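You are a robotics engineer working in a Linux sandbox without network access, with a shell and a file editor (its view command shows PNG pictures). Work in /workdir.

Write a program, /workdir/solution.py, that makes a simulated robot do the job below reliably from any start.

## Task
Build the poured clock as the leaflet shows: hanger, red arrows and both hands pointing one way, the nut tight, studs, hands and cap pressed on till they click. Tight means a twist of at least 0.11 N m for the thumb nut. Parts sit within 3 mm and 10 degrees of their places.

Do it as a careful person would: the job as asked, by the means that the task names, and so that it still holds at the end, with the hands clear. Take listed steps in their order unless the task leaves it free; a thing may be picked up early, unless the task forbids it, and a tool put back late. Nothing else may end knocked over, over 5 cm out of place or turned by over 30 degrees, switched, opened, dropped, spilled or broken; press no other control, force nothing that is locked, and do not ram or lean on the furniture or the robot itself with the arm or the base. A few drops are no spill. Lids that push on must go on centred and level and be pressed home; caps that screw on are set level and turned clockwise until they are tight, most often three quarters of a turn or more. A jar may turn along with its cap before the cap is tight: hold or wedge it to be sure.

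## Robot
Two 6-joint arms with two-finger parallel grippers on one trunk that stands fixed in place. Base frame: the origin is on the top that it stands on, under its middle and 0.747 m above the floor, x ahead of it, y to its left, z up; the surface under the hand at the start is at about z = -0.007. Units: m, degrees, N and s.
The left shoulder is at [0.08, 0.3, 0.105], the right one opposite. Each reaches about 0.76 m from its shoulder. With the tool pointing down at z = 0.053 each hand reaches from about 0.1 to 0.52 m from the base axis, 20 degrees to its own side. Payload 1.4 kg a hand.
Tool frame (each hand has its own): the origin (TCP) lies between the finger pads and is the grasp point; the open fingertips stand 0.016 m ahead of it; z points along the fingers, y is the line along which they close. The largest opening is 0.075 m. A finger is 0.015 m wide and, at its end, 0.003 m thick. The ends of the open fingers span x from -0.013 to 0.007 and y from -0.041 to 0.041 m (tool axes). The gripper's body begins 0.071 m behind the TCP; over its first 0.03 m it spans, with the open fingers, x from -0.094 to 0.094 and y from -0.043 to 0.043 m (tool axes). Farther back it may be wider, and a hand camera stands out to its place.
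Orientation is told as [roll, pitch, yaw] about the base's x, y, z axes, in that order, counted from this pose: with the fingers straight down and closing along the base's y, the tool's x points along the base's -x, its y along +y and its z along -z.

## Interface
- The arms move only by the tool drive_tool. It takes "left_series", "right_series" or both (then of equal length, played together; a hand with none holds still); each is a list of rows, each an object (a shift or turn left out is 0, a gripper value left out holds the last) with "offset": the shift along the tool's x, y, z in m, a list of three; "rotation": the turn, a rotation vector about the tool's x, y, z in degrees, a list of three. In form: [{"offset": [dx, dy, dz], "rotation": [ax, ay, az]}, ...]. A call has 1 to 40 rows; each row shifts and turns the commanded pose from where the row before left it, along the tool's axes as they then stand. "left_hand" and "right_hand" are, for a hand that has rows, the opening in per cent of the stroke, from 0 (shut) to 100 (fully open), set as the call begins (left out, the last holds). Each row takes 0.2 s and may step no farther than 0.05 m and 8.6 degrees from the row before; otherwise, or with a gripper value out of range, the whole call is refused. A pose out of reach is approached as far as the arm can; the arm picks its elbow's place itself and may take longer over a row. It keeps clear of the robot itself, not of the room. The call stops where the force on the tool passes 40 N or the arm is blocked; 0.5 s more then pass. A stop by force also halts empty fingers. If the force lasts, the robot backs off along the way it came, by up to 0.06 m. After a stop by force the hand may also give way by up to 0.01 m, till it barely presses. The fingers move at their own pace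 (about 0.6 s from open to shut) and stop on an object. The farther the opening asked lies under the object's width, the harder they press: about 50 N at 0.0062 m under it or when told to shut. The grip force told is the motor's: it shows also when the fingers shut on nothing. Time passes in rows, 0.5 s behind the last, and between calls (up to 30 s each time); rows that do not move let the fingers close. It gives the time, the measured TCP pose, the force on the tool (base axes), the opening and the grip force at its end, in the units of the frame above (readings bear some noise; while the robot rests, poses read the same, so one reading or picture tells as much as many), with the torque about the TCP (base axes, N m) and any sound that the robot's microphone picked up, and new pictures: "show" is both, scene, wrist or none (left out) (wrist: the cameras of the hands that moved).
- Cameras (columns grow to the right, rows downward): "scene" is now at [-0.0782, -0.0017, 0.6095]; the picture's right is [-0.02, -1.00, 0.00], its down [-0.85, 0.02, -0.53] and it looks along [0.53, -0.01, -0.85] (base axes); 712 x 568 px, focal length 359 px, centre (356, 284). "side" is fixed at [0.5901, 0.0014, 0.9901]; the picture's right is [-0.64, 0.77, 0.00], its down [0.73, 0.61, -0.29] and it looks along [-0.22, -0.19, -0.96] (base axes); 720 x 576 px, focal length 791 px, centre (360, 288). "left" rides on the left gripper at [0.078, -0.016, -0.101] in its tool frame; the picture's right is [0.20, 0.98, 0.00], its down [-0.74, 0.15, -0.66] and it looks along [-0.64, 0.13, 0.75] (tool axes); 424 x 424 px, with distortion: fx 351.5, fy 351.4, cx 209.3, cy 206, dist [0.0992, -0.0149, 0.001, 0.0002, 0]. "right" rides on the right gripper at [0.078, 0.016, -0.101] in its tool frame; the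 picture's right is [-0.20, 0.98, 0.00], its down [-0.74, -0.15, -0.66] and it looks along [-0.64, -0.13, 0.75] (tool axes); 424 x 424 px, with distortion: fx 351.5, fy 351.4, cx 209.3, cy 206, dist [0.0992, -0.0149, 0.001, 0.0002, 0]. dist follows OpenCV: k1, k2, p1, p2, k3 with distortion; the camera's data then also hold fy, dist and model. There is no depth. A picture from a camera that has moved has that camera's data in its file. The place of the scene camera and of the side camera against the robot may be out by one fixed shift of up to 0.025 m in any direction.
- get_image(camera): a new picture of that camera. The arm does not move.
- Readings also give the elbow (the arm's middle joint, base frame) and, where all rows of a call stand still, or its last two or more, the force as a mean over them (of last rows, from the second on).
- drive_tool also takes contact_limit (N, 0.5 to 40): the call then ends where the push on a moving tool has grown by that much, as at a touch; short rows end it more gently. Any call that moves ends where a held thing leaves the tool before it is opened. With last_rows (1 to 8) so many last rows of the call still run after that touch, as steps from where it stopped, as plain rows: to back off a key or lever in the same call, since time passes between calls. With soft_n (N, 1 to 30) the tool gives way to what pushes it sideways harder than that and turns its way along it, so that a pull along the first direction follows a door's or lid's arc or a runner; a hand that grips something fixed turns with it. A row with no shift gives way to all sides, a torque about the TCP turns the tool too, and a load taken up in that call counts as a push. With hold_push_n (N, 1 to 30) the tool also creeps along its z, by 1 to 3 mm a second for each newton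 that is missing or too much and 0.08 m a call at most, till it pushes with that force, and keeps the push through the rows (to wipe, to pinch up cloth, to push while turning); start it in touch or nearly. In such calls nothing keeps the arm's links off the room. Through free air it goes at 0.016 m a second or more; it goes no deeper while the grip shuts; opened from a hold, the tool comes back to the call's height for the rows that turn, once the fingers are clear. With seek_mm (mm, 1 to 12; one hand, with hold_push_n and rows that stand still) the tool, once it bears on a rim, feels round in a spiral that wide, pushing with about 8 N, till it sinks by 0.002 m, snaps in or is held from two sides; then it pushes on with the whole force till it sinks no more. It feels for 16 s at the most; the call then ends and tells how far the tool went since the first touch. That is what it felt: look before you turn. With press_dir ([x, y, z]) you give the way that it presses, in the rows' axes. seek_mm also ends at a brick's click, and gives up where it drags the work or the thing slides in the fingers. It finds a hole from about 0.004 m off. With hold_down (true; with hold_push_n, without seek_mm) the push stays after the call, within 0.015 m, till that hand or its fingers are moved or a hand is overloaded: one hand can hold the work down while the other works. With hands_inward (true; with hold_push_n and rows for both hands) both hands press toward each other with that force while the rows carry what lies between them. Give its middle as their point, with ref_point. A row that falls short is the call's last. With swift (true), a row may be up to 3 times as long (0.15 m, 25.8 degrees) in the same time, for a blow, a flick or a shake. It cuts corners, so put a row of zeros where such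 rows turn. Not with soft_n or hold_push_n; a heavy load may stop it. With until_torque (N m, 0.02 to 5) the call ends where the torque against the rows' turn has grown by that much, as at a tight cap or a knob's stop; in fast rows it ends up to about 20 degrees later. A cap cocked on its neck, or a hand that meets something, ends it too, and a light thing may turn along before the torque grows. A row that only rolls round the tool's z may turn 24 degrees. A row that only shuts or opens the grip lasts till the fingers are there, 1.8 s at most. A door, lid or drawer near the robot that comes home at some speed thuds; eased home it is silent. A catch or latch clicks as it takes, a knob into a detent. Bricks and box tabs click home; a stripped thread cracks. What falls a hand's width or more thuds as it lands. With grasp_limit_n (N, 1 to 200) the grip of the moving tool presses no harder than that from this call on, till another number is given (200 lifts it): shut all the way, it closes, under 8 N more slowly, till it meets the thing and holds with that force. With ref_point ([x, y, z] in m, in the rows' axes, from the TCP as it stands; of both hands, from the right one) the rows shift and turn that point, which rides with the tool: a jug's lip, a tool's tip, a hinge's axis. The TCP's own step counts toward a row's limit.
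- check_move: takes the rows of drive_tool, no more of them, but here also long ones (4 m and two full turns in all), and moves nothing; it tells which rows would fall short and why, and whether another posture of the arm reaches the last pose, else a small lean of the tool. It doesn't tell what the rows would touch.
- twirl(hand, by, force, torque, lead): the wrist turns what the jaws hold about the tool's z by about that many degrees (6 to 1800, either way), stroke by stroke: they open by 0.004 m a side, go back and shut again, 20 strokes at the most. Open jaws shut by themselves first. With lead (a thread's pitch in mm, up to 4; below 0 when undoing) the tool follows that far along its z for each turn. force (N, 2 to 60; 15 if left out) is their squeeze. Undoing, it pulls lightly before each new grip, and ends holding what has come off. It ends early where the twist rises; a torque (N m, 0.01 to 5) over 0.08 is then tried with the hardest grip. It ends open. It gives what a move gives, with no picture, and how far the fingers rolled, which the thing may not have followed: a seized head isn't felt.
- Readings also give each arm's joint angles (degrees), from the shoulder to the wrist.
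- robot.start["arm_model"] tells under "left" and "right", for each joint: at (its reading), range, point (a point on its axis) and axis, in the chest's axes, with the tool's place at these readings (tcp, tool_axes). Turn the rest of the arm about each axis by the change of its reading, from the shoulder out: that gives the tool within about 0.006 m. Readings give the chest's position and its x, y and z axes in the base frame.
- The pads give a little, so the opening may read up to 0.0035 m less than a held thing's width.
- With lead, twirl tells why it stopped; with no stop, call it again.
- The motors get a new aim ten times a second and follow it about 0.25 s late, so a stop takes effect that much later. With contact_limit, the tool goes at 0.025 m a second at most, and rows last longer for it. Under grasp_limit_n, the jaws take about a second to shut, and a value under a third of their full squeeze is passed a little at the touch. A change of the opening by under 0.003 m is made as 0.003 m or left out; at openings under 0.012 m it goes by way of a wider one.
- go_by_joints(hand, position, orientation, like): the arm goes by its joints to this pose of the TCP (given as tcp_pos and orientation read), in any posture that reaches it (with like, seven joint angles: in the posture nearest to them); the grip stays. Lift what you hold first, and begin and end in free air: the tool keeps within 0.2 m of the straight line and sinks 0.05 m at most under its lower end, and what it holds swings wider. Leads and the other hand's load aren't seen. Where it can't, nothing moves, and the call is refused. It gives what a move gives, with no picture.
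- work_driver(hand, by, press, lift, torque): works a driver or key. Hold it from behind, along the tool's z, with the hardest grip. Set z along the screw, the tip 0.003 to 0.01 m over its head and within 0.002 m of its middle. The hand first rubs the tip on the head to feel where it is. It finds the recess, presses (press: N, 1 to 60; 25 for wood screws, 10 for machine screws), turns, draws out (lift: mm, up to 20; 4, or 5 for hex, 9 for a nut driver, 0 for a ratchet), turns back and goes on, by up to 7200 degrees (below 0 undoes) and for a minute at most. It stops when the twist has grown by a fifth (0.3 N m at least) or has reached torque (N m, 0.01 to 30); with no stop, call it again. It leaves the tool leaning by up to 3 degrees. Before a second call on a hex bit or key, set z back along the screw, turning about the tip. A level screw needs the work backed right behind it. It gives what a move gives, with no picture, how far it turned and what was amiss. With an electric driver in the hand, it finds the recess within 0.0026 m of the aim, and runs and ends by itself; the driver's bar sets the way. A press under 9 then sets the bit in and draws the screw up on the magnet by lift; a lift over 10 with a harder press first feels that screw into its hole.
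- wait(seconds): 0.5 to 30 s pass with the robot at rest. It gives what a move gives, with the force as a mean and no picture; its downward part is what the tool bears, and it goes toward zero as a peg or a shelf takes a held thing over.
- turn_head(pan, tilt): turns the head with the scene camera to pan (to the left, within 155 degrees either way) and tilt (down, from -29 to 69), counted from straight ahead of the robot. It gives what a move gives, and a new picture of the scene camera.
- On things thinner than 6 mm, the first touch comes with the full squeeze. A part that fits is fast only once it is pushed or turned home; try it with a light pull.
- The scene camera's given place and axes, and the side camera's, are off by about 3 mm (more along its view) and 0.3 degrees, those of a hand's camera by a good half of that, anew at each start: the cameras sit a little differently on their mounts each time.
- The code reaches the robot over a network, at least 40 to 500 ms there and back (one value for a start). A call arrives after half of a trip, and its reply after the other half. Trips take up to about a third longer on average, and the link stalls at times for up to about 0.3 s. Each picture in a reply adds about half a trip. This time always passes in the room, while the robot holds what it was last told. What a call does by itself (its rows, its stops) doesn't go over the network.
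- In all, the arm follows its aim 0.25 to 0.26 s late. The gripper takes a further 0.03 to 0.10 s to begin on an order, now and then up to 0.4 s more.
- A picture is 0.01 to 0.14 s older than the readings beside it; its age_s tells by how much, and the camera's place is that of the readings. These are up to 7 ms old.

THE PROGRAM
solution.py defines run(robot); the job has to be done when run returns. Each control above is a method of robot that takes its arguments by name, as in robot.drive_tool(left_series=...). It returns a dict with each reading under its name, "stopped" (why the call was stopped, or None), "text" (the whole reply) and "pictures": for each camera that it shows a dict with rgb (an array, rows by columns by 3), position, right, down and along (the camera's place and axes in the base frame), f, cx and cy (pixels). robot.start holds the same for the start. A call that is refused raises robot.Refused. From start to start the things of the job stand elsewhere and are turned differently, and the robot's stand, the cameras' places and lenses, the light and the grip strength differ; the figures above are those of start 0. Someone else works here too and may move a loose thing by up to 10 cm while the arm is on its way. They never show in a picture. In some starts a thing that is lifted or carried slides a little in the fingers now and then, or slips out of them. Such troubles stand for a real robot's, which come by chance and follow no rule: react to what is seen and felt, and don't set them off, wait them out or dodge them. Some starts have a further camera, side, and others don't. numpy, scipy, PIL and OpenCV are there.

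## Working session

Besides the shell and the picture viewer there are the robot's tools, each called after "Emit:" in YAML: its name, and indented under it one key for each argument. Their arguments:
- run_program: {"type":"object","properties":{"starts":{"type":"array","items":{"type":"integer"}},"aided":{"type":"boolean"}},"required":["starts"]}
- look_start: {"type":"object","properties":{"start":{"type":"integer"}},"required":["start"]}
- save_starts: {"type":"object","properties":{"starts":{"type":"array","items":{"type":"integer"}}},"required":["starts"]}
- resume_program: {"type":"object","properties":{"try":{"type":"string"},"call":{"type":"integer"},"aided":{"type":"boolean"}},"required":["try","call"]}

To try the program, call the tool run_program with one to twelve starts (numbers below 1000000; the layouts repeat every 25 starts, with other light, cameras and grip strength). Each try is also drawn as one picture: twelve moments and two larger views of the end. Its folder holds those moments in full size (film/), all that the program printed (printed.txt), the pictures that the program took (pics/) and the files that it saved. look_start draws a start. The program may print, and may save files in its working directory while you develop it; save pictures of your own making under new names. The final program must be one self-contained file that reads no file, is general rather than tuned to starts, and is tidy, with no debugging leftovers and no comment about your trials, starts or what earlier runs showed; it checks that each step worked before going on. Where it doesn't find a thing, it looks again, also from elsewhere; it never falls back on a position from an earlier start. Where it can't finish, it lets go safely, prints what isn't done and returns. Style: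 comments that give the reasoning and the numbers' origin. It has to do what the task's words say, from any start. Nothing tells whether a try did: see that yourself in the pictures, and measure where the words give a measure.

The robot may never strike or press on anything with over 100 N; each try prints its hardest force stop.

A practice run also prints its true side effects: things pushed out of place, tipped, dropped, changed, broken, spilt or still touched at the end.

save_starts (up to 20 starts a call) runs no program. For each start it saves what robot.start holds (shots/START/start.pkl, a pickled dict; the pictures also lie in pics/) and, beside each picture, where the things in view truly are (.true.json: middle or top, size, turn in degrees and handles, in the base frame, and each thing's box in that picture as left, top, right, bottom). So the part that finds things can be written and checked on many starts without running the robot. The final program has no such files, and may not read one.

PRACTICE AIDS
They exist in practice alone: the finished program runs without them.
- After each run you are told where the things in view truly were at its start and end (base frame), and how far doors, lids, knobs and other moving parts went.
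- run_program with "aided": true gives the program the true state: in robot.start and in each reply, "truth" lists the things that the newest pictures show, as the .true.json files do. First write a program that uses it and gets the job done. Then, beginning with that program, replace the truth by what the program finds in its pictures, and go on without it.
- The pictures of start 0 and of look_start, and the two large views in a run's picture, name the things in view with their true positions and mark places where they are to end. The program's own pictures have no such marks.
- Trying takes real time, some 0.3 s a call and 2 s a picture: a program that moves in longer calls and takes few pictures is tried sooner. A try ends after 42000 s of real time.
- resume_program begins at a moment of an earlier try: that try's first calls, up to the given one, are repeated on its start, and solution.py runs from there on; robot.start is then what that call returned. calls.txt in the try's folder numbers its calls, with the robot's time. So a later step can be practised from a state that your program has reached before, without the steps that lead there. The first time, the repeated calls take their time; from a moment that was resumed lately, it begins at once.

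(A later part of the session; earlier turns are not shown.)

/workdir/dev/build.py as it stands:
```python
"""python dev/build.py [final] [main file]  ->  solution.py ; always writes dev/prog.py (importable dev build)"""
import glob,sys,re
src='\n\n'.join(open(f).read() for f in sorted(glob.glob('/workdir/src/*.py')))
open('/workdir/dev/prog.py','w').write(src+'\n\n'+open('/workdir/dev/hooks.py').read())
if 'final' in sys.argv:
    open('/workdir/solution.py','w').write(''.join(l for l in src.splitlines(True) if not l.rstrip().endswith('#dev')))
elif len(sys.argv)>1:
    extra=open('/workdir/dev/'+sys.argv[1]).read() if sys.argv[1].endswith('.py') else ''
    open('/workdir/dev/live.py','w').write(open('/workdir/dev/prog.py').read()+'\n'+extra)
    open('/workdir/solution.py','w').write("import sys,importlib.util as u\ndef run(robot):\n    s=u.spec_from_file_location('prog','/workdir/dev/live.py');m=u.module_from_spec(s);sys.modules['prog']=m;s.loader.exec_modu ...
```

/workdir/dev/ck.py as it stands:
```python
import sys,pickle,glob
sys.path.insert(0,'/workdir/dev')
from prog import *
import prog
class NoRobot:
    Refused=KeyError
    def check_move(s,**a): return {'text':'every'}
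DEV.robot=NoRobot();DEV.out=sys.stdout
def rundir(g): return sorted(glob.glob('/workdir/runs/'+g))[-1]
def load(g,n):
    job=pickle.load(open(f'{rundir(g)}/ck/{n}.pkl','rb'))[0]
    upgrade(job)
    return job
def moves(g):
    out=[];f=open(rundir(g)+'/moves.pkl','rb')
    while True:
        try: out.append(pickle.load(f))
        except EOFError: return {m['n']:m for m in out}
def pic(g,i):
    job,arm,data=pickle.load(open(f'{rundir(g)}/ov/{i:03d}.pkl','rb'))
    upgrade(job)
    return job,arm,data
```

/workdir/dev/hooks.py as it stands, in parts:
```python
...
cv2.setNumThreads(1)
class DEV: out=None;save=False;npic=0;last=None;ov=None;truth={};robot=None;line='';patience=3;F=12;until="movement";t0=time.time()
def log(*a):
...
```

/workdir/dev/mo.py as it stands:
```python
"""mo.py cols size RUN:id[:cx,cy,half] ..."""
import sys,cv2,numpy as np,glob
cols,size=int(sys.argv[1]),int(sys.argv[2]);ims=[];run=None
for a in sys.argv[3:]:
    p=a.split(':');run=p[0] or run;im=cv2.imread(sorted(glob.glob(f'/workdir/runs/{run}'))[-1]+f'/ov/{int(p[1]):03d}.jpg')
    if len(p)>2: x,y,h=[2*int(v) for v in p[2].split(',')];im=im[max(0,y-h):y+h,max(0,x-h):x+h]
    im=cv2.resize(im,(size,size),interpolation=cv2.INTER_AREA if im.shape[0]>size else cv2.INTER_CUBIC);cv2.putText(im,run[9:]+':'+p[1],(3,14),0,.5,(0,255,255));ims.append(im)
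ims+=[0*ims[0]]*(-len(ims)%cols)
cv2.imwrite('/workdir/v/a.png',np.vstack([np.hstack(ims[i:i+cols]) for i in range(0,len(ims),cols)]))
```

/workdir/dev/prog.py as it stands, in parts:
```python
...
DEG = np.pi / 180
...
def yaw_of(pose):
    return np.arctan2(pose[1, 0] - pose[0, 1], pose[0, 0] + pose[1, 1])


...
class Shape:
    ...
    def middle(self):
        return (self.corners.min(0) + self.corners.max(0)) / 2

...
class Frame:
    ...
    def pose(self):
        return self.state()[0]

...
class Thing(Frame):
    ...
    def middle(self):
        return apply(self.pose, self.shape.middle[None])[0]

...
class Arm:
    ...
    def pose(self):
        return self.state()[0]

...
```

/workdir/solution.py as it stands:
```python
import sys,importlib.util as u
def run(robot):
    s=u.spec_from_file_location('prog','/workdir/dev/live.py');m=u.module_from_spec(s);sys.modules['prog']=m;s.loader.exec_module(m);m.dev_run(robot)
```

```bash
cd /workdir/dev; for r in ../runs/092*; do echo -n "$r: "; head -22 $r/log.txt | grep -o "^ *p[0-9]*:\|leaf[^)]*)\(=[0-9.]*\)\?" | tr '\n' ' ' | cut -c1-700; echo; done; ./E <<'X'
from ck import *
for r in ('092_start150','092_start109','092_start67'):
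    n=sorted(int(f[:-4]) for f in os.listdir(rundir(r)+'/ck'))[-1]
    j=load(r,n);L=j.kit['leaflet'];print(r,L.parent and (L.pose[:3,3],yaw_of(L.pose)/DEG), j.kit['holder'].middle,[s.parent and s.middle.round() for s in j.studs])
X
./E mo.py 3 620 092_start109:5 :6 :7 092_start67:5 :6 :7
```

```text
../runs/092_start109:    p1:    p2:    p3:    p4:    p5: leaf(204 0.96 0.9 m0.7)=2.90 leaf(208 0.57 0.7 m1.8)=2.13 leaf!(117 0.22 0.1 m0.8) leaf!(110 0.26 -0.2 m0.9)    p6: leaf(170 0.95 0.9 m0.4)=2.87 leaf(164 0.71 0.7 m1.5)=2.12 leaf!(116 0.26 0.1 m0.8) leaf!(113 0.18 0.4 m0.8)    p7: leaf!(77 0.23 0.5 m0.3) leaf!(148 0.35 0.4 m2.0) leaf!(139 0.31 0.2 m1.5) leaf!(207 0.16 0.3 m1.0)    p8: leaf(200 0.95 0.9 m0.5)=2.90 leaf!(212 0.56 0.7 m1.5) leaf!(119 0.22 0.1 m1.0) leaf!(110 0.30 -0.3 m0.5)    p9:    p10:    p11:    p12:    p13: 

../runs/092_start150:    p1:    p2:    p3:    p4:    p5: leaf(201 1.00 0.9 m0.6)=2.92 leaf!(129 0.55 -0.7 m1.6) leaf!(186 0.34 0.7 m0.9) leaf(126 0.62 0.6 m1.0)=1.89    p6: leaf(227 1.00 0.8 m0.3)=2.80 leaf!(131 0.56 -0.2 m3.9) leaf!(215 0.34 0.7 m0.8) leaf(183 0.61 0.6 m1.1)=1.86    p7: leaf(183 0.99 0.8 m0.4)=2.73 leaf!(107 0.58 0.1 m3.4) leaf!(109 0.47 0.6 m0.7) leaf!(167 0.38 0.8 m0.9)    p8: leaf(201 1.00 0.9 m0.4)=2.92 leaf!(121 0.60 -0.8 m2.1) leaf!(185 0.40 0.7 m0.2) leaf(118 0.61 0.6 m1.2)=1.93    p9:    p10:    p11:    p12:    p13: 

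../runs/092_start67:    p1:    p2:    p3:    p4:    p5: leaf(185 0.99 0.9 m0.6)=2.94 leaf(181 0.67 0.7 m2.5)=2.24 leaf!(110 0.55 -0.8 m2.2) leaf!(111 0.39 0.4 m1.3)    p6: leaf(159 0.96 0.9 m0.4)=2.91 leaf(164 0.59 0.7 m3.0)=2.10 leaf!(110 0.41 0.5 m0.7) leaf!(196 0.35 0.6 m0.6)    p7: leaf!(84 0.44 0.7 m1.7) leaf!(84 0.26 0.5 m1.9) leaf(103 0.81 0.8 m1.9)=1.79 leaf!(203 0.31 0.5 m0.8)    p8: leaf(191 0.98 0.9 m0.7)=2.93 leaf(170 0.71 0.7 m2.2)=2.31 leaf(174 0.61 0.7 m2.8)=2.09 leaf!(133 0.30 -0.2 m0.4)    p9:    p10:    p11:    p12:    p13: 

092_start150 (array([604.61, 106.17,  -2.69]), np.float64(-43.267676010714794)) [375.41  10.32  15.75] [array([ 448., -343.,    6.]), array([ 404., -176.,    6.]), array([ 641., -323.,    6.]), array([ 558., -328.,   14.])]
092_start109 (array([425.36, 399.02,  -4.97]), np.float64(8.73632877387212)) [394.52 149.49  13.31] [array([767.,  83.,   4.]), array([738., -38.,   4.]), array([546., 155.,   4.]), array([780.,  15.,   4.])]
092_start67 (array([466.62, 383.66,  -1.87]), np.float64(3.551416368388287)) [495.84 109.15  16.8 ] [array([638.,  61.,   7.]), array([901., 117.,   6.]), array([829., 164.,  15.]), array([590., 261.,   7.])]
```

View /workdir/v/a.png

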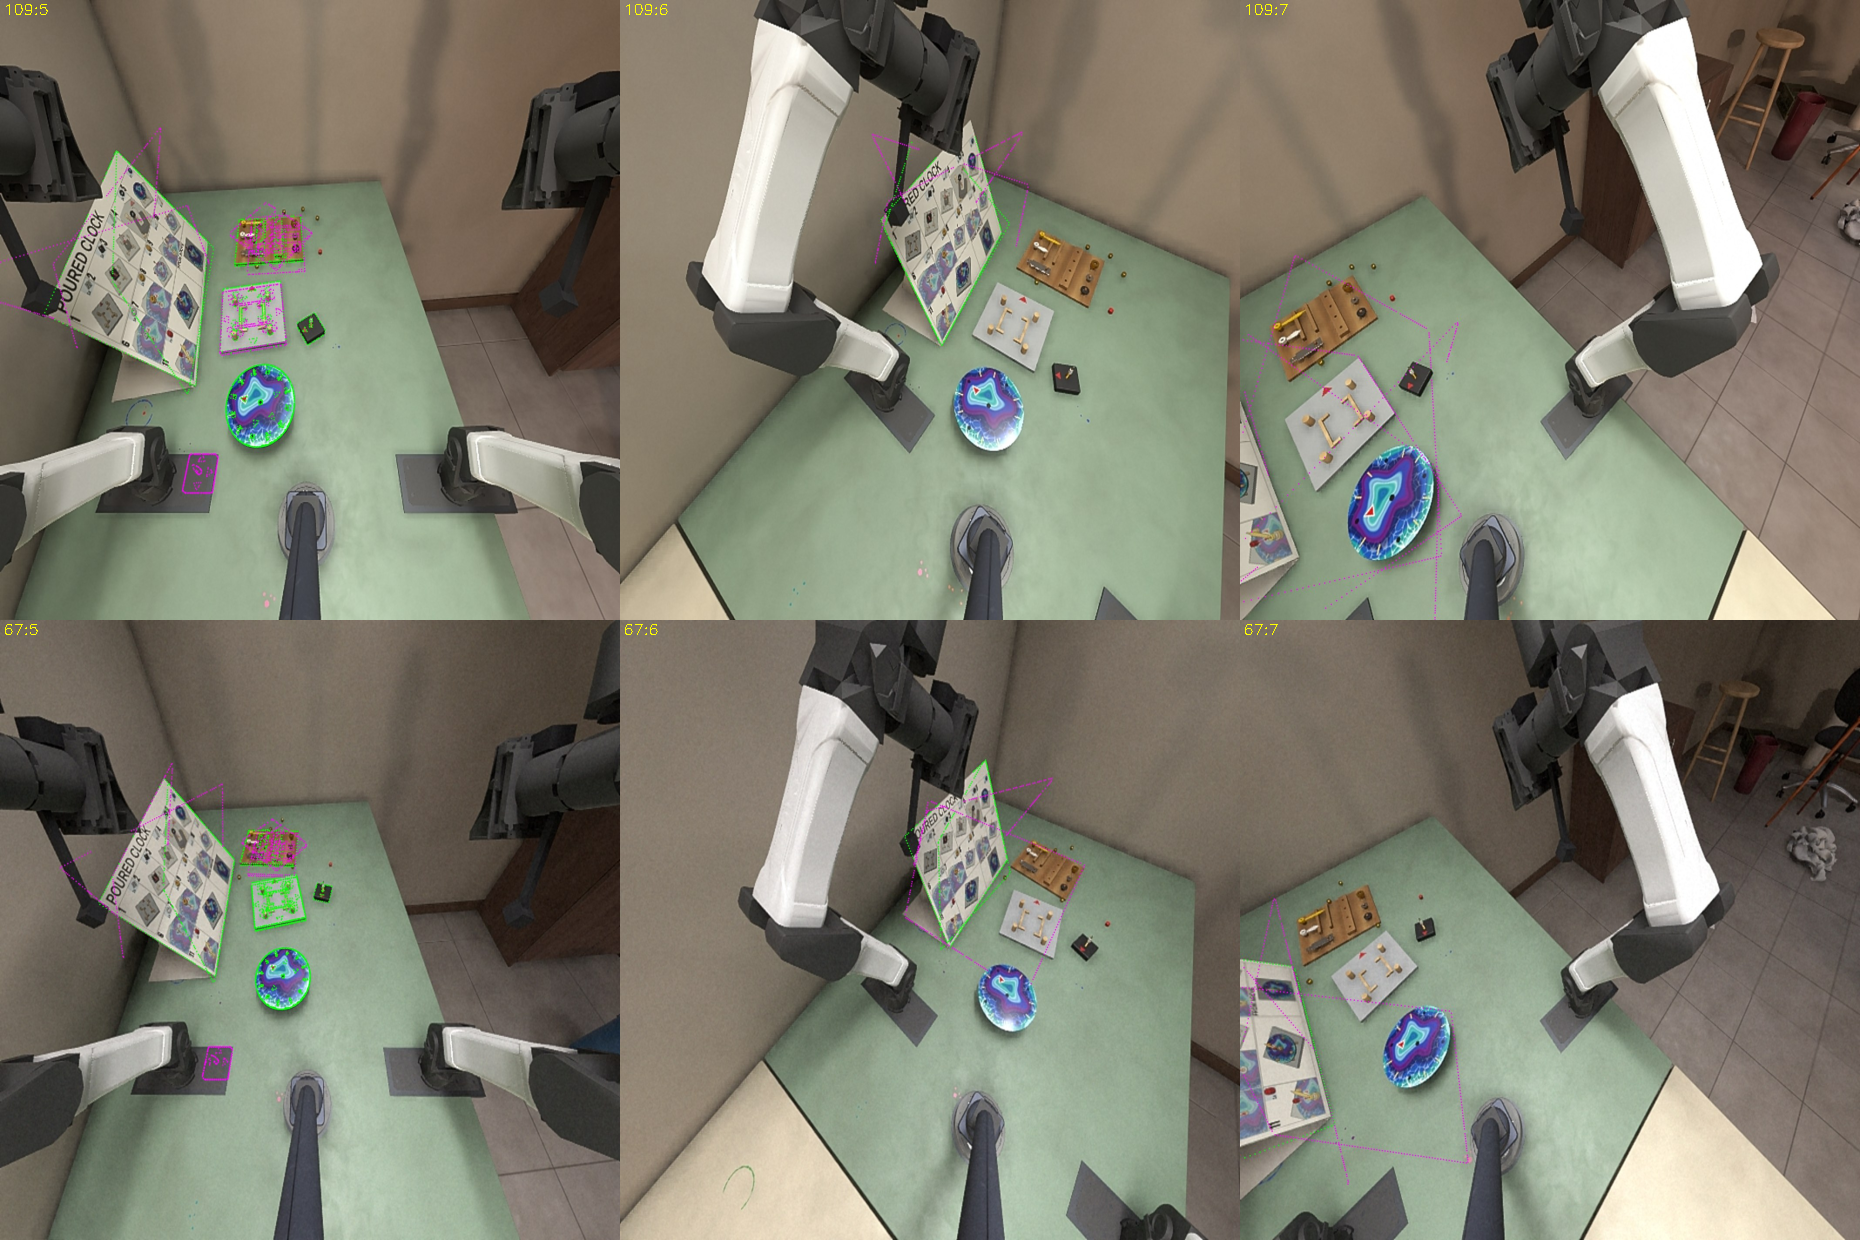

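```bash
cd /workdir/dev; for r in ../runs/089* ../runs/091* ../runs/092*; do echo -n "${r:8}: "; head -14 $r/log.txt | grep "p[5-9]:" | grep -o "^ *p[0-9]*:\|hold[^)]*)\(=[0-9.]*\)\?" | tr '\n' ' ' | sed 's/hold//g; s/  */ /g' | cut -c1-250; echo; done; grep -n "def holder_shape" -A18 ../src/b_shapes.py
```

```text
089_start125:  p5: (313 0.92 1.0 m0.4)=3.50 (313 0.59 0.7 m0.5)=2.37 !(306 0.45 0.6 m0.8) !(304 0.46 0.6 m1.1) p6: (439 0.97 1.0 m4.2) p7: p8: (312 0.98 1.0 m1.8) 

089_start126:  p5: (332 0.98 1.0 m0.5)=3.56 (332 0.68 0.7 m0.5)=2.46 (343 0.57 0.6 m1.6)=2.24 (340 0.56 0.6 m1.7)=2.23 p6: (414 0.98 1.0 m2.0) p7: p8: 

089_start127:  p5: (282 0.98 0.9 m1.0)=3.45 (279 0.70 0.6 m0.7)=2.38 !(265 0.54 0.6 m0.4) (271 0.61 0.6 m0.6)=2.28 p6: (369 0.98 1.0 m2.6) p7: p8: 

089_start128:  p5: (270 0.95 1.0 m0.8)=3.52 (275 0.69 0.7 m0.8)=2.47 !(263 0.54 0.6 m0.5) (277 0.56 0.6 m0.3)=2.23 p6: (398 0.94 0.9 m2.4) p7: (172 0.99 0.8 m1.0) p8: (86 0.98 0.8 m0.8) 

089_start129:  p5: (277 0.90 1.0 m0.4)=3.48 (260 0.67 0.7 m0.4)=2.45 !(283 0.49 0.5 m0.6) !(281 0.54 0.6 m1.0) p6: (426 0.91 1.0 m3.5) p7: (169 0.98 0.9 m0.7) p8: (463 0.88 1.0 m3.7) 

089_start130:  p5: (244 0.97 1.0 m0.6)=3.55 (261 0.73 0.7 m0.5)=2.51 (249 0.67 0.6 m0.8)=2.23 (245 0.61 0.6 m0.6)=2.19 p6: (378 0.98 0.9 m2.0) p7: p8: 

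089_start135:  p5: (290 0.98 1.0 m0.4)=3.56 (296 0.69 0.7 m0.3)=2.47 !(298 0.54 0.6 m1.2) !(315 0.45 0.6 m1.1) p6: (436 0.93 0.9 m1.0) p7: p8: 

089_start137:  p5: (256 0.98 1.0 m0.4)=3.56 (260 0.71 0.7 m0.4)=2.49 !(265 0.55 0.6 m0.8) (258 0.56 0.6 m0.6)=2.18 p6: (421 0.96 1.0 m2.0) p7: p8: 

089_start138:  p5: (239 0.95 0.9 m0.8)=3.32 (237 0.64 0.6 m0.8)=2.20 (232 0.60 0.5 m0.9)=2.02 (248 0.64 0.5 m1.0)=2.06 p6: (485 0.92 0.9 m1.5) p7: (117 0.97 0.9 m2.8) p8: (398 0.99 1.0 m1.1) 

089_start146:  p5: (285 0.99 1.0 m0.3)=3.53 (282 0.68 0.6 m0.3)=2.43 !(286 0.46 0.6 m1.1) !(277 0.38 0.6 m0.7) p6: (459 0.95 1.0 m2.4) p7: (213 0.81 0.9 m0.7) (213 0.81 0.9 m0.3) p8: (411 0.96 1.0 m1.5) 

091_start131:  p5: (229 0.97 1.0 m0.5)=3.51 (230 0.70 0.7 m0.5)=2.48 (235 0.59 0.6 m0.7)=2.26 (241 0.61 0.6 m0.7)=2.28 p6: (481 0.92 1.0 m2.0) p7: p8: (113 0.90 0.8 m0.7) 

091_start132:  p5: (291 0.99 1.0 m0.4)=3.57 (281 0.71 0.7 m0.4)=2.49 !(284 0.48 0.6 m0.9) (282 0.55 0.6 m1.1)=2.23 p6: (409 0.98 0.9 m1.5) p7: p8: 

091_start140:  p5: (215 0.94 0.9 m0.8)=3.24 (212 0.72 0.7 m0.8)=2.50 !(205 0.55 0.6 m1.0) !(215 0.55 0.6 m0.7) p6: (433 0.94 1.0 m2.2) p7: (160 0.96 0.9 m1.8) p8: (217 0.95 1.0 m1.2) 

091_start145:  p5: (238 0.97 1.0 m0.3)=3.55 (229 0.68 0.7 m0.2)=2.46 !(242 0.55 0.6 m1.0) (234 0.56 0.6 m0.9)=2.24 p6: (428 0.97 1.0 m3.2) p7: p8: 

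091_start150:  p5: (244 0.92 0.9 m0.8)=3.40 (246 0.61 0.7 m0.6)=2.39 (237 0.60 0.6 m0.9)=2.27 (238 0.58 0.6 m0.9)=2.26 p6: p7: (414 0.95 0.9 m3.4) p8: (295 0.95 0.9 m1.2) p9: (67 0.84 0.7 m1.5) 

091_start152:  p5: (283 0.97 0.9 m0.5)=3.46 (279 0.68 0.6 m0.5)=2.37 !(268 0.47 0.6 m0.8) (278 0.57 0.6 m0.9)=2.24 p6: (412 0.98 0.9 m2.1) p7: p8: 

091_start153:  p5: (307 0.97 0.9 m0.7)=3.50 (292 0.66 0.6 m0.6)=2.39 !(301 0.53 0.6 m0.6) !(298 0.41 0.5 m0.6) p6: (409 0.97 1.0 m2.4) p7: (172 0.99 0.8 m0.8) p8: (95 0.96 0.8 m0.7) 

091_start154:  p5: (260 0.97 0.9 m0.6)=3.41 (245 0.76 0.6 m0.6)=2.54 (258 0.62 0.6 m0.7)=2.29 (255 0.63 0.6 m0.6)=2.30 p6: (402 0.90 1.0 m4.2) p7: (165 0.96 0.9 m1.3) p8: (477 0.90 1.0 m2.6) 

092_start109:  p5: (264 0.97 1.0 m0.6)=3.51 (254 0.69 0.7 m0.5)=2.47 !(255 0.53 0.6 m0.7) !(255 0.53 0.6 m0.7) p6: p7: p8: p9: (450 0.94 1.0 m1.4) 

092_start150:  p5: (248 0.86 1.0 m0.7)=3.41 (240 0.61 0.7 m0.3)=2.39 (248 0.61 0.6 m1.0)=2.28 !(235 0.51 0.6 m0.7) p6: p7: p8: p9: (402 0.95 0.9 m3.3) 

092_start67:  p5: (198 0.95 0.8 m0.8)=3.01 (186 0.72 0.7 m0.7)=2.50 (196 0.57 0.6 m0.6)=2.22 (201 0.59 0.6 m0.6)=2.25 p6: p7: p8: p9: (442 0.96 1.0 m2.1) 

104:def holder_shape():
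105-    shape = Shape(4).prism(box(-85, 85, -75, 100), 0, 11.7).arrow(11.8, 80.4, 97.1, 12, 0.5)
106-    bracket = [(34.7, -34.7), (34.7, 34.7), (14.1, 34.7), (14.1, 28.8),
107-               (28.8, 28.8), (28.8, -28.8), (14.1, -28.8), (14.1, -34.7)]
108-    for sx in (-1, 1):
109-        shape.mark(np.multiply(bracket, [sx, 1]), 18.2)
110-        bars = [box(sx * 28.8, sx * 34.7, -34.7, 34.7)]
111-        for sy in (-1, 1):
112-            shape.prism(circle(13.7, sx * 46.1, sy * 46.1), 12, 33)
113-            bars.append(box(sx * 14.1, sx * 28.8, sy * 28.8, sy * 34.7))
114-        for bar in bars:
115-            shape.solid(np.r_[at_height(bar, 12), at_height(bar, 18.2)])
116-    plate = np.r_[grid((-73, 73), (-63, -25, 12, 50, 88)), grid((-30, 30), (-63, 88)), [[0, 62]]]
117-    around = np.r_[grid((-99, 99), (-55, 12, 80)), grid((-65, 0, 65), (-89, 114))]
118-    return shape.colour(GREY, plate, 12).colour(GREY, around, 12, -0.7)
119-
120-
121-def board_shape():
122-    shape = Shape(4).prism(box(-90, 90, -110, 110), 0, 7.6).prism(box(-80, 80, -42, -18), 8, 18)
```

```bash
cd /workdir/dev; sed -i 's/until="movement"/until=None/' hooks.py; grep -n "class DEV" hooks.py; python build.py final && python lint.py; wc /workdir/solution.py; grep -n "DEV\|#dev\|log(" /workdir/solution.py | head; ls /workdir/runs | tail -5; find /workdir -type f | wc -l
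```

```text
5:class DEV: out=None;save=False;npic=0;last=None;ov=None;truth={};robot=None;line='';patience=3;F=12;until=None;t0=time.time()
unused globals ['_', 'run']
unused methods []
attrs never read []
unknown attrs ['copy']
2755 lines; >100: []
  2754  17680 144685 /workdir/solution.py
530:    red, green, blue = np.moveaxis(np.log(level), -1, 0)
531:    return np.dstack([red - green, blue - green, np.log(level.mean(2))])
1735:                    yield abs(np.log(size)) + min((point - ray[-1])[Z] / 16, 1), point
091_start153
091_start154
092_start109
092_start150
092_start67
22025
```

```bash
cd /workdir; mkdir -p keep; for r in runs/088* runs/089* runs/090* runs/091*; do rm -rf $r/ov $r/ck $r/pics; done; find /workdir -type f | wc -l; cp solution.py keep/final_v1.py
```

```text
2347
```

Emit:
run_program:
  starts: [200,201,202,203,204,205,206,207,208,209]

```text
start 200: the program ran to its end; ended at 942 s after 639 calls; force stops 0; side effects: none; picture: runs/093_start200/film.png
truly, at the start (base frame, m): clock holder middle [0.36, 0.098, 0.009], turned -98.0 degrees; clock movement middle [0.175, -0.009, 0.021], turned -98.0 degrees; steel hanger middle [0.406, -0.138, 0.011], turned -93.0 degrees; rubber washer middle [0.267, -0.131, 0.012], turned 177.0 degrees; poured dial middle [0.202, 0.164, 0.03], turned -161.0 degrees; steel washer middle [0.265, -0.181, 0.011], turned 177.0 degrees; thumb nut middle [0.262, -0.231, 0.014], turned 177.0 degrees; hour stud middle [0.316, -0.324, -0.001], turned 94.0 degrees; hour stud middle [0.165, -0.204, -0.001], turned 123.0 degrees; hour stud middle [0.253, -0.27, 0.007], turned -32.0 degrees; hour stud middle [0.25, -0.055, -0.001], turned -7.0 degrees; hour hand middle [0.42, -0.204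, 0.013], turned 87.0 degrees; minute hand middle [0.404, -0.253, 0.013], turned 87.0 degrees; red cap middle [0.179, 0.06, -0.002], turned -178.0 degrees; parts board middle [0.349, -0.195, 0.005], turned -93.0 degrees; wooden puck middle [0.202, 0.164, 0.01], turned 159.0 degrees
truly, at the end (base frame, m): clock holder middle [0.36, 0.098, 0.009], turned -98.0 degrees; clock movement middle [0.348, 0.099, 0.033], turned -98.0 degrees; steel hanger middle [0.372, 0.095, 0.022], turned -100.0 degrees; rubber washer middle [0.348, 0.1, 0.024], turned -153.0 degrees; poured dial middle [0.348, 0.099, 0.028], turned -102.0 degrees; steel washer middle [0.349, 0.099, 0.031], turned -157.0 degrees; thumb nut middle [0.348, 0.099, 0.036], turned -151.0 degrees; hour stud middle [0.407, 0.086, 0.033], turned 150.0 degrees; hour stud middle [0.336, 0.04, 0.032], turned 161.0 degrees; hour stud middle [0.361, 0.158, 0.032], turned 45.0 degrees; hour stud middle [0.29, 0.112, 0.032], turned 12.0 degrees; hour hand middle [0.364, 0.097, 0.046], turned -98.0 degrees; minute hand middle [0.378, 0.096, 0.053], turned -97.0 degrees; red cap middle [0.348, 0.099, 0.062], turned -156.0 degrees; parts board middle [0.349, -0.195, 0.005], turned -93.0 degrees; wooden puck middle [0.202, 0.163, 0.01], turned 159.0 degrees
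The clock is built.

start 201: the program ran to its end; ended at 1166 s after 772 calls; force stops 0; side effects: none; picture: runs/093_start201/film.png
truly, at the start (base frame, m): clock holder middle [0.33, 0.126, 0.013], turned -28.0 degrees; clock movement middle [0.136, 0.09, 0.025], turned 42.0 degrees; steel hanger middle [0.27, -0.088, 0.016], turned -80.0 degrees; rubber washer middle [0.133, -0.111, 0.016], turned -170.0 degrees; poured dial middle [0.252, 0.389, 0.034], turned -116.0 degrees; steel washer middle [0.142, -0.161, 0.016], turned -170.0 degrees; thumb nut middle [0.15, -0.21, 0.019], turned -170.0 degrees; hour stud middle [0.448, -0.043, 0.004], turned 27.0 degrees; hour stud middle [0.345, -0.11, 0.003], turned -81.0 degrees; hour stud middle [0.153, 0.012, 0.004], turned -6.0 degrees; hour stud middle [0.233, -0.287, 0.004], turned -136.0 degrees; hour hand middle [0.299, -0.149, 0.018], turned 100.0 degrees; minute hand middle [0.293, -0.201, 0.018], turned 100.0 degrees; red cap middle [0.135, 0.195, 0.003], turned 170.0 degrees; wooden puck middle [0.252, 0.389, 0.014], turned -156.0 degrees; leaflet middle [0.568, 0.141, 0.13], turned -84.0 degrees
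truly, at the end (base frame, m): clock holder middle [0.33, 0.126, 0.013], turned -28.0 degrees; clock movement middle [0.324, 0.114, 0.037], turned -28.0 degrees; steel hanger middle [0.336, 0.135, 0.026], turned -30.0 degrees; rubber washer middle [0.324, 0.114, 0.029], turned -135.0 degrees; poured dial middle [0.324, 0.114, 0.032], turned -32.0 degrees; steel washer middle [0.324, 0.114, 0.036], turned -96.0 degrees; thumb nut middle [0.324, 0.114, 0.041], turned -18.0 degrees; hour stud middle [0.292, 0.063, 0.037], turned 74.0 degrees; hour stud middle [0.375, 0.082, 0.037], turned -31.0 degrees; hour stud middle [0.273, 0.146, 0.037], turned 42.0 degrees; hour stud middle [0.356, 0.164, 0.037], turned -49.0 degrees; hour hand middle [0.331, 0.129, 0.051], turned -27.0 degrees; minute hand middle [0.338, 0.141, 0.058], turned -28.0 degrees; red cap middle [0.324, 0.114, 0.067], turned 126.0 degrees; wooden puck middle [0.252, 0.389, 0.014], turned -156.0 degrees; parts board middle [0.227, -0.156, 0.009], turned -80.0 degrees
the cap is not seen where it should be
The clock is built.

start 202: the program ran to its end; ended at 902 s after 541 calls; force stops 0; side effects: none; picture: runs/093_start202/film.png
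truly, at the start (base frame, m): clock holder middle [0.374, 0.186, 0.011], turned -81.0 degrees; clock movement middle [0.369, -0.073, 0.023], turned 43.0 degrees; steel hanger middle [0.565, 0.213, 0.013], turned 11.0 degrees; rubber washer middle [0.591, 0.077, 0.014], turned -79.0 degrees; poured dial middle [0.169, 0.132, 0.032], turned -37.0 degrees; steel washer middle [0.64, 0.086, 0.014], turned -79.0 degrees; thumb nut middle [0.69, 0.096, 0.017], turned -79.0 degrees; hour stud middle [0.487, -0.077, 0.002], turned 150.0 degrees; hour stud middle [0.503, 0.037, 0.002], turned 2.0 degrees; hour stud middle [0.657, 0.323, 0.002], turned -91.0 degrees; hour stud middle [0.502, 0.182, 0.002], turned 177.0 degrees; hour hand middle [0.626, 0.243, 0.016], turned -169.0 degrees; minute hand middle [0.677, 0.239, 0.016], turned -169.0 degrees; red cap middle [0.374, 0.041, 0.001], turned 62.0 degrees; leaflet middle [0.407, 0.416, 0.127], turned 6.0 degrees; parts board middle [0.634, 0.172, 0.007], turned 11.0 degrees
truly, at the end (base frame, m): clock holder middle [0.374, 0.186, 0.011], turned -81.0 degrees; clock movement middle [0.362, 0.185, 0.035], turned -81.0 degrees; steel hanger middle [0.386, 0.188, 0.024], turned -83.0 degrees; rubber washer middle [0.362, 0.185, 0.026], turned -92.0 degrees; poured dial middle [0.362, 0.185, 0.03], turned -84.0 degrees; steel washer middle [0.362, 0.185, 0.034], turned -97.0 degrees; thumb nut middle [0.362, 0.185, 0.038], turned -103.0 degrees; hour stud middle [0.368, 0.126, 0.035], turned 176.0 degrees; hour stud middle [0.356, 0.245, 0.035], turned 38.0 degrees; hour stud middle [0.302, 0.179, 0.035], turned -85.0 degrees; hour stud middle [0.422, 0.192, 0.035], turned -177.0 degrees; hour hand middle [0.378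, 0.187, 0.049], turned -81.0 degrees; minute hand middle [0.392, 0.189, 0.055], turned -81.0 degrees; red cap middle [0.362, 0.185, 0.065], turned 81.0 degrees; leaflet middle [0.407, 0.416, 0.127], turned 6.0 degrees; wooden puck middle [0.169, 0.131, 0.012], turned -76.0 degrees
The clock is built.

start 203: the program ran to its end; ended at 959 s after 576 calls; force stops 0; side effects: none; picture: runs/093_start203/film.png
truly, at the start (base frame, m): clock holder middle [0.32, -0.21, 0.015], turned -42.0 degrees; clock movement middle [0.096, -0.11, 0.028], turned 154.0 degrees; steel hanger middle [0.549, -0.205, 0.018], turned -52.0 degrees; rubber washer middle [0.44, -0.291, 0.019], turned -142.0 degrees; poured dial middle [0.206, -0.007, 0.037], turned -69.0 degrees; steel washer middle [0.471, -0.331, 0.018], turned -142.0 degrees; thumb nut middle [0.502, -0.37, 0.021], turned -142.0 degrees; hour stud middle [0.58, -0.136, 0.006], turned -84.0 degrees; hour stud middle [0.484, -0.109, 0.006], turned 158.0 degrees; hour stud middle [0.677, -0.195, 0.006], turned 171.0 degrees; hour stud middle [0.481, -0.435, 0.006], turned 32.0 degrees; hour hand middle [0.603, -0.246, 0.02], turned 128.0 degrees; minute hand middle [0.623, -0.293, 0.02], turned 128.0 degrees; red cap middle [0.284, -0.047, 0.005], turned -52.0 degrees; parts board middle [0.544, -0.286, 0.012], turned -52.0 degrees; leaflet middle [0.553, 0.095, 0.132], turned -38.0 degrees
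truly, at the end (base frame, m): clock holder middle [0.32, -0.21, 0.015], turned -42.0 degrees; clock movement middle [0.312, -0.22, 0.04], turned -42.0 degrees; steel hanger middle [0.328, -0.202, 0.029], turned -41.0 degrees; rubber washer middle [0.311, -0.219, 0.031], turned -126.0 degrees; poured dial middle [0.312, -0.219, 0.035], turned -43.0 degrees; steel washer middle [0.312, -0.219, 0.038], turned -127.0 degrees; thumb nut middle [0.312, -0.22, 0.043], turned -117.0 degrees; hour stud middle [0.355, -0.26, 0.039], turned -107.0 degrees; hour stud middle [0.268, -0.178, 0.039], turned 135.0 degrees; hour stud middle [0.353, -0.175, 0.039], turned -160.0 degrees; hour stud middle [0.271, -0.263, 0.039], turned 9.0 degrees; hour hand middle [0.323, -0.208, 0.053], turned -42.0 degrees; minute hand middle [0.332, -0.198, 0.06], turned -42.0 degrees; red cap middle [0.312, -0.22, 0.069], turned -84.0 degrees
The clock is built.

start 204: the program ran to its end; ended at 1409 s after 719 calls; force stops 0; side effects: none; picture: runs/093_start204/film.png
truly, at the start (base frame, m): clock holder middle [0.433, 0.012, 0.007], turned 174.0 degrees; clock movement middle [0.156, -0.083, 0.02], turned -154.0 degrees; steel hanger middle [0.386, -0.158, 0.01], turned -89.0 degrees; rubber washer middle [0.247, -0.16, 0.011], turned -179.0 degrees; poured dial middle [0.353, 0.291, 0.029], turned -117.0 degrees; steel washer middle [0.248, -0.21, 0.01], turned -179.0 degrees; thumb nut middle [0.249, -0.26, 0.013], turned -179.0 degrees; hour stud middle [0.471, -0.222, -0.002], turned 35.0 degrees; hour stud middle [0.273, -0.068, -0.002], turned -65.0 degrees; hour stud middle [0.452, -0.15, -0.002], turned -73.0 degrees; hour stud middle [0.173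, -0.196, -0.002], turned -27.0 degrees; hour hand middle [0.405, -0.222, 0.012], turned 91.0 degrees; minute hand middle [0.393, -0.272, 0.012], turned 91.0 degrees; red cap middle [0.104, 0.137, -0.003], turned 164.0 degrees; wooden puck middle [0.353, 0.291, 0.009], turned -157.0 degrees; parts board middle [0.334, -0.219, 0.004], turned -89.0 degrees
truly, at the end (base frame, m): clock holder middle [0.433, 0.012, 0.007], turned 174.0 degrees; clock movement middle [0.435, 0.023, 0.032], turned 174.0 degrees; steel hanger middle [0.433, -0.001, 0.021], turned 173.0 degrees; rubber washer middle [0.435, 0.024, 0.023], turned -151.0 degrees; poured dial middle [0.435, 0.023, 0.027], turned 173.0 degrees; steel washer middle [0.435, 0.023, 0.03], turned -175.0 degrees; thumb nut middle [0.435, 0.023, 0.035], turned -142.0 degrees; hour stud middle [0.443, 0.083, 0.031], turned -169.0 degrees; hour stud middle [0.376, 0.031, 0.031], turned -42.0 degrees; hour stud middle [0.495, 0.016, 0.031], turned -60.0 degrees; hour stud middle [0.427, -0.036, 0.031], turned -133.0 degrees; hour hand middle [0.434, 0.007, 0.045], turned 175.0 degrees; minute hand middle [0.433, -0.007, 0.052], turned 175.0 degrees; red cap middle [0.435, 0.023, 0.061], turned -51.0 degrees; wooden puck middle [0.353, 0.291, 0.009], turned -157.0 degrees; parts board middle [0.334, -0.219, 0.004], turned -89.0 degrees
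The clock is built.

start 205: the program ran to its end; ended at 1097 s after 719 calls; force stops 0; side effects: none; picture: runs/093_start205/film.png
truly, at the start (base frame, m): clock holder middle [0.343, 0.05, 0.015], turned 71.0 degrees; clock movement middle [0.141, 0.056, 0.027], turned -71.0 degrees; steel hanger middle [0.37, -0.14, 0.017], turned -80.0 degrees; rubber washer middle [0.233, -0.164, 0.018], turned -170.0 degrees; poured dial middle [0.355, 0.321, 0.036], turned -172.0 degrees; steel washer middle [0.242, -0.213, 0.018], turned -170.0 degrees; thumb nut middle [0.251, -0.263, 0.021], turned -170.0 degrees; hour stud middle [0.333, -0.221, 0.013], turned -79.0 degrees; hour stud middle [0.119, 0.138, 0.006], turned 83.0 degrees; hour stud middle [0.114, -0.037, 0.006], turned -140.0 degrees; hour stud middle [0.132, -0.107, 0.006], turned -28.0 degrees; hour hand middle [0.399, -0.201, 0.02], turned 100.0 degrees; minute hand middle [0.394, -0.252, 0.02], turned 100.0 degrees; red cap middle [0.061, -0.057, 0.005], turned 136.0 degrees; parts board middle [0.328, -0.208, 0.011], turned -80.0 degrees; leaflet middle [0.602, 0.031, 0.131], turned -92.0 degrees
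truly, at the end (base frame, m): clock holder middle [0.343, 0.05, 0.015], turned 71.0 degrees; clock movement middle [0.354, 0.047, 0.039], turned 71.0 degrees; steel hanger middle [0.332, 0.054, 0.028], turned 72.0 degrees; rubber washer middle [0.355, 0.047, 0.03], turned -163.0 degrees; poured dial middle [0.355, 0.047, 0.034], turned 67.0 degrees; thumb nut middle [0.354, 0.047, 0.042], turned -125.0 degrees; hour stud middle [0.41, 0.024, 0.039], turned -58.0 degrees; hour stud middle [0.379, 0.102, 0.039], turned 100.0 degrees; hour stud middle [0.3, 0.071, 0.039], turned -103.0 degrees; hour stud middle [0.331, -0.008, 0.039], turned -51.0 degrees; hour hand middle [0.339, 0.052, 0.053], turned 70.0 degrees; minute hand middle [0.326, 0.057, 0.059], turned 70.0 degrees; red cap middle [0.354, 0.047, 0.069], turned 97.0 degrees; wooden puck middle [0.355, 0.321, 0.016], turned 148.0 degrees; parts board middle [0.328, -0.208, 0.011], turned -80.0 degrees
The clock is built.

start 206: the program ran to its end; ended at 863 s after 573 calls; force stops 0; side effects: none; picture: runs/093_start206/film.png
truly, at the start (base frame, m): clock holder middle [0.374, -0.222, 0.007], turned -104.0 degrees; clock movement middle [0.147, -0.108, 0.019], turned -165.0 degrees; steel hanger middle [0.361, -0.406, 0.009], turned -86.0 degrees; rubber washer middle [0.222, -0.416, 0.01], turned -176.0 degrees; poured dial middle [0.411, 0.094, 0.028], turned -151.0 degrees; steel washer middle [0.226, -0.465, 0.009], turned -176.0 degrees; thumb nut middle [0.229, -0.515, 0.013], turned -176.0 degrees; hour stud middle [0.501, -0.398, -0.003], turned -65.0 degrees; hour stud middle [0.153, -0.184, -0.003], turned 38.0 degrees; hour stud middle [0.262, -0.468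, 0.005], turned 173.0 degrees; hour hand middle [0.383, -0.469, 0.012], turned 94.0 degrees; minute hand middle [0.373, -0.52, 0.012], turned 94.0 degrees; parts board middle [0.311, -0.469, 0.003], turned -86.0 degrees; wooden puck middle [0.411, 0.094, 0.008], turned 169.0 degrees
truly, at the end (base frame, m): clock holder middle [0.374, -0.222, 0.007], turned -104.0 degrees; clock movement middle [0.361, -0.218, 0.031], turned -104.0 degrees; steel hanger middle [0.384, -0.224, 0.02], turned -103.0 degrees; rubber washer middle [0.361, -0.219, 0.022], turned -127.0 degrees; poured dial middle [0.361, -0.218, 0.026], turned -105.0 degrees; steel washer middle [0.361, -0.219, 0.029], turned -118.0 degrees; thumb nut middle [0.361, -0.218, 0.034], turned -121.0 degrees; hour stud middle [0.376, -0.16, 0.031], turned -30.0 degrees; hour stud middle [0.303, -0.203, 0.031], turned 33.0 degrees; hour stud middle [0.419, -0.234, 0.031], turned -172.0 degrees; hour hand middle [0.377, -0.222, 0.045], turned -104.0 degrees; minute hand middle [0.391, -0.226, 0.051], turned -104.0 degrees; parts board middle [0.311, -0.469, 0.003], turned -86.0 degrees; wooden puck middle [0.411, 0.094, 0.008], turned 169.0 degrees
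The clock is built.

start 207: the program ran to its end; ended at 1288 s after 688 calls; force stops 0; side effects: none; picture: runs/093_start207/film.png
truly, at the start (base frame, m): clock holder middle [0.426, -0.153, 0.014], turned -138.0 degrees; clock movement middle [0.242, -0.241, 0.026], turned -112.0 degrees; steel hanger middle [0.588, -0.256, 0.017], turned -42.0 degrees; rubber washer middle [0.495, -0.359, 0.017], turned -132.0 degrees; poured dial middle [0.235, -0.045, 0.035], turned -129.0 degrees; steel washer middle [0.533, -0.393, 0.017], turned -132.0 degrees; thumb nut middle [0.57, -0.426, 0.02], turned -132.0 degrees; hour stud middle [0.418, -0.369, 0.005], turned 12.0 degrees; hour stud middle [0.509, -0.441, 0.005], turned 48.0 degrees; hour stud middle [0.624, -0.156, 0.005], turned 19.0 degrees; hour stud middle [0.629, -0.481, 0.005], turned 15.0 degrees; hour hand middle [0.649, -0.286, 0.019], turned 138.0 degrees; minute hand middle [0.676, -0.33, 0.019], turned 138.0 degrees; red cap middle [0.423, -0.423, 0.004], turned -112.0 degrees; parts board middle [0.597, -0.336, 0.01], turned -42.0 degrees; wooden puck middle [0.235, -0.045, 0.015], turned -169.0 degrees
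truly, at the end (base frame, m): clock holder middle [0.426, -0.153, 0.014], turned -138.0 degrees; clock movement middle [0.417, -0.145, 0.038], turned -138.0 degrees; steel hanger middle [0.434, -0.163, 0.027], turned -136.0 degrees; rubber washer middle [0.417, -0.146, 0.03], turned -100.0 degrees; poured dial middle [0.417, -0.145, 0.033], turned -139.0 degrees; thumb nut middle [0.417, -0.145, 0.042], turned -100.0 degrees; hour stud middle [0.456, -0.191, 0.038], turned 22.0 degrees; hour stud middle [0.378, -0.1, 0.038], turned 99.0 degrees; hour stud middle [0.372, -0.185, 0.038], turned 28.0 degrees; hour stud middle [0.462, -0.106, 0.038], turned 66.0 degrees; hour hand middle [0.428, -0.157, 0.052], turned -137.0 degrees; minute hand middle [0.437, -0.168, 0.059], turned -139.0 degrees; red cap middle [0.417, -0.145, 0.068], turned -69.0 degrees; wooden puck middle [0.235, -0.045, 0.015], turned -169.0 degrees
The clock is built.

start 208: the program ran to its end; ended at 1060 s after 628 calls; force stops 0; side effects: none; picture: runs/093_start208/film.png
truly, at the start (base frame, m): clock holder middle [0.405, 0.092, 0.008], turned 176.0 degrees; clock movement middle [0.23, 0.154, 0.02], turned 48.0 degrees; steel hanger middle [0.484, -0.106, 0.01], turned -91.0 degrees; rubber washer middle [0.345, -0.104, 0.011], turned 179.0 degrees; poured dial middle [0.446, 0.36, 0.029], turned -112.0 degrees; steel washer middle [0.344, -0.154, 0.01], turned 179.0 degrees; thumb nut middle [0.343, -0.204, 0.013], turned 179.0 degrees; hour stud middle [0.388, -0.297, -0.002], turned 80.0 degrees; hour stud middle [0.255, -0.199, -0.002], turned -146.0 degrees; hour stud middle [0.391, -0.264, -0.002], turned 133.0 degrees; hour stud middle [0.17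, 0.034, -0.002], turned 35.0 degrees; hour hand middle [0.501, -0.172, 0.012], turned 89.0 degrees; minute hand middle [0.486, -0.222, 0.012], turned 89.0 degrees; red cap middle [0.416, -0.039, -0.003], turned -144.0 degrees; wooden puck middle [0.446, 0.36, 0.009], turned -152.0 degrees; parts board middle [0.429, -0.166, 0.004], turned -91.0 degrees
truly, at the end (base frame, m): clock holder middle [0.405, 0.092, 0.008], turned 176.0 degrees; clock movement middle [0.406, 0.105, 0.032], turned 176.0 degrees; steel hanger middle [0.406, 0.081, 0.021], turned -180.0 degrees; rubber washer middle [0.406, 0.105, 0.023], turned -163.0 degrees; poured dial middle [0.406, 0.105, 0.027], turned 178.0 degrees; steel washer middle [0.406, 0.105, 0.03], turned -158.0 degrees; thumb nut middle [0.406, 0.105, 0.035], turned -166.0 degrees; hour stud middle [0.408, 0.165, 0.031], turned 138.0 degrees; hour stud middle [0.404, 0.045, 0.032], turned -118.0 degrees; hour stud middle [0.466, 0.103, 0.031], turned 131.0 degrees; hour stud middle [0.346, 0.106, 0.031], turned 63.0 degrees; hour hand middle [0.405, 0.089, 0.045], turned 177.0 degrees; minute hand middle [0.404, 0.075, 0.052], turned 177.0 degrees; red cap middle [0.406, 0.105, 0.061], turned -138.0 degrees; wooden puck middle [0.446, 0.359, 0.009], turned -152.0 degrees; parts board middle [0.429, -0.166, 0.004], turned -91.0 degrees
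The clock is built.

start 209: the program ran to its end; ended at 1300 s after 663 calls; force stops 0; side effects: none; picture: runs/093_start209/film.png
truly, at the start (base frame, m): clock holder middle [0.396, 0.152, 0.013], turned -81.0 degrees; clock movement middle [0.357, -0.009, 0.025], turned 31.0 degrees; steel hanger middle [0.589, 0.178, 0.015], turned 5.0 degrees; rubber washer middle [0.6, 0.039, 0.016], turned -85.0 degrees; poured dial middle [0.178, 0.102, 0.034], turned -10.0 degrees; steel washer middle [0.65, 0.044, 0.015], turned -85.0 degrees; thumb nut middle [0.7, 0.048, 0.018], turned -85.0 degrees; hour stud middle [0.767, 0.088, 0.003], turned 66.0 degrees; hour stud middle [0.78, 0.02, 0.003], turned -53.0 degrees; hour stud middle [0.546, 0.159, 0.003], turned -168.0 degrees; hour stud middle [0.739, -0.033, 0.003], turned 143.0 degrees; hour hand middle [0.652, 0.201, 0.017], turned -175.0 degrees; minute hand middle [0.703, 0.191, 0.017], turned -175.0 degrees; red cap middle [0.602, -0.04, 0.002], turned -101.0 degrees; leaflet middle [0.418, 0.397, 0.129], turned 9.0 degrees; wooden puck middle [0.178, 0.102, 0.014], turned -50.0 degrees
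truly, at the end (base frame, m): clock holder middle [0.396, 0.152, 0.013], turned -81.0 degrees; clock movement middle [0.384, 0.151, 0.037], turned -81.0 degrees; steel hanger middle [0.407, 0.153, 0.026], turned -84.0 degrees; rubber washer middle [0.383, 0.151, 0.028], turned -100.0 degrees; poured dial middle [0.383, 0.151, 0.032], turned -85.0 degrees; steel washer middle [0.383, 0.151, 0.035], turned -79.0 degrees; thumb nut middle [0.384, 0.151, 0.04], turned -98.0 degrees; hour stud middle [0.389, 0.091, 0.036], turned 74.0 degrees; hour stud middle [0.78, 0.02, 0.003], turned -53.0 degrees; hour stud middle [0.546, 0.159, 0.003], turned -168.0 degrees; hour stud middle [0.739, -0.033, 0.003], turned 143.0 degrees; hour hand middle [0.648, 0.22, 0.017], turned -176.0 degrees; minute hand middle [0.699, 0.209, 0.017], turned -176.0 degrees; red cap middle [0.602, -0.04, 0.002], turned -101.0 degrees; leaflet middle [0.418, 0.397, 0.129], turned 9.0 degrees; wooden puck middle [0.178, 0.102, 0.014], turned -50.0 degrees
no hand can take the stud
no hand can take the stud
no hand can take the stud
no hand can take the stud
no hand can take the stud
no hand can take the stud
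no hand can take the stud
Stopping: the stud could not be put in its place.
Not done: stud, stud, stud, hour hand, minute hand, cap
```

```bash
cd /workdir/runs/093_start206; ls pics | tail -8; ls film; cd /workdir/dev; ./E <<'X'
import cv2,glob,numpy as np
fs=sorted(glob.glob('/workdir/runs/093_start206/pics/*.png'))[-3:]
ims=[cv2.resize(cv2.imread(f),(600,600),interpolation=cv2.INTER_CUBIC) for f in fs]
cv2.imwrite('/workdir/v/a.png',np.hstack(ims))
X
```

```text
598_right.json
598_right.png
600_right.json
600_right.png
602_right.json
602_right.png
611_right.json
611_right.png
00_0s.png
01_28s.png
02_81s.png
03_115s.png
04_163s.png
05_218s.png
06_278s.png
07_393s.png
08_502s.png
09_599s.png
10_739s.png
11_863s.png
```

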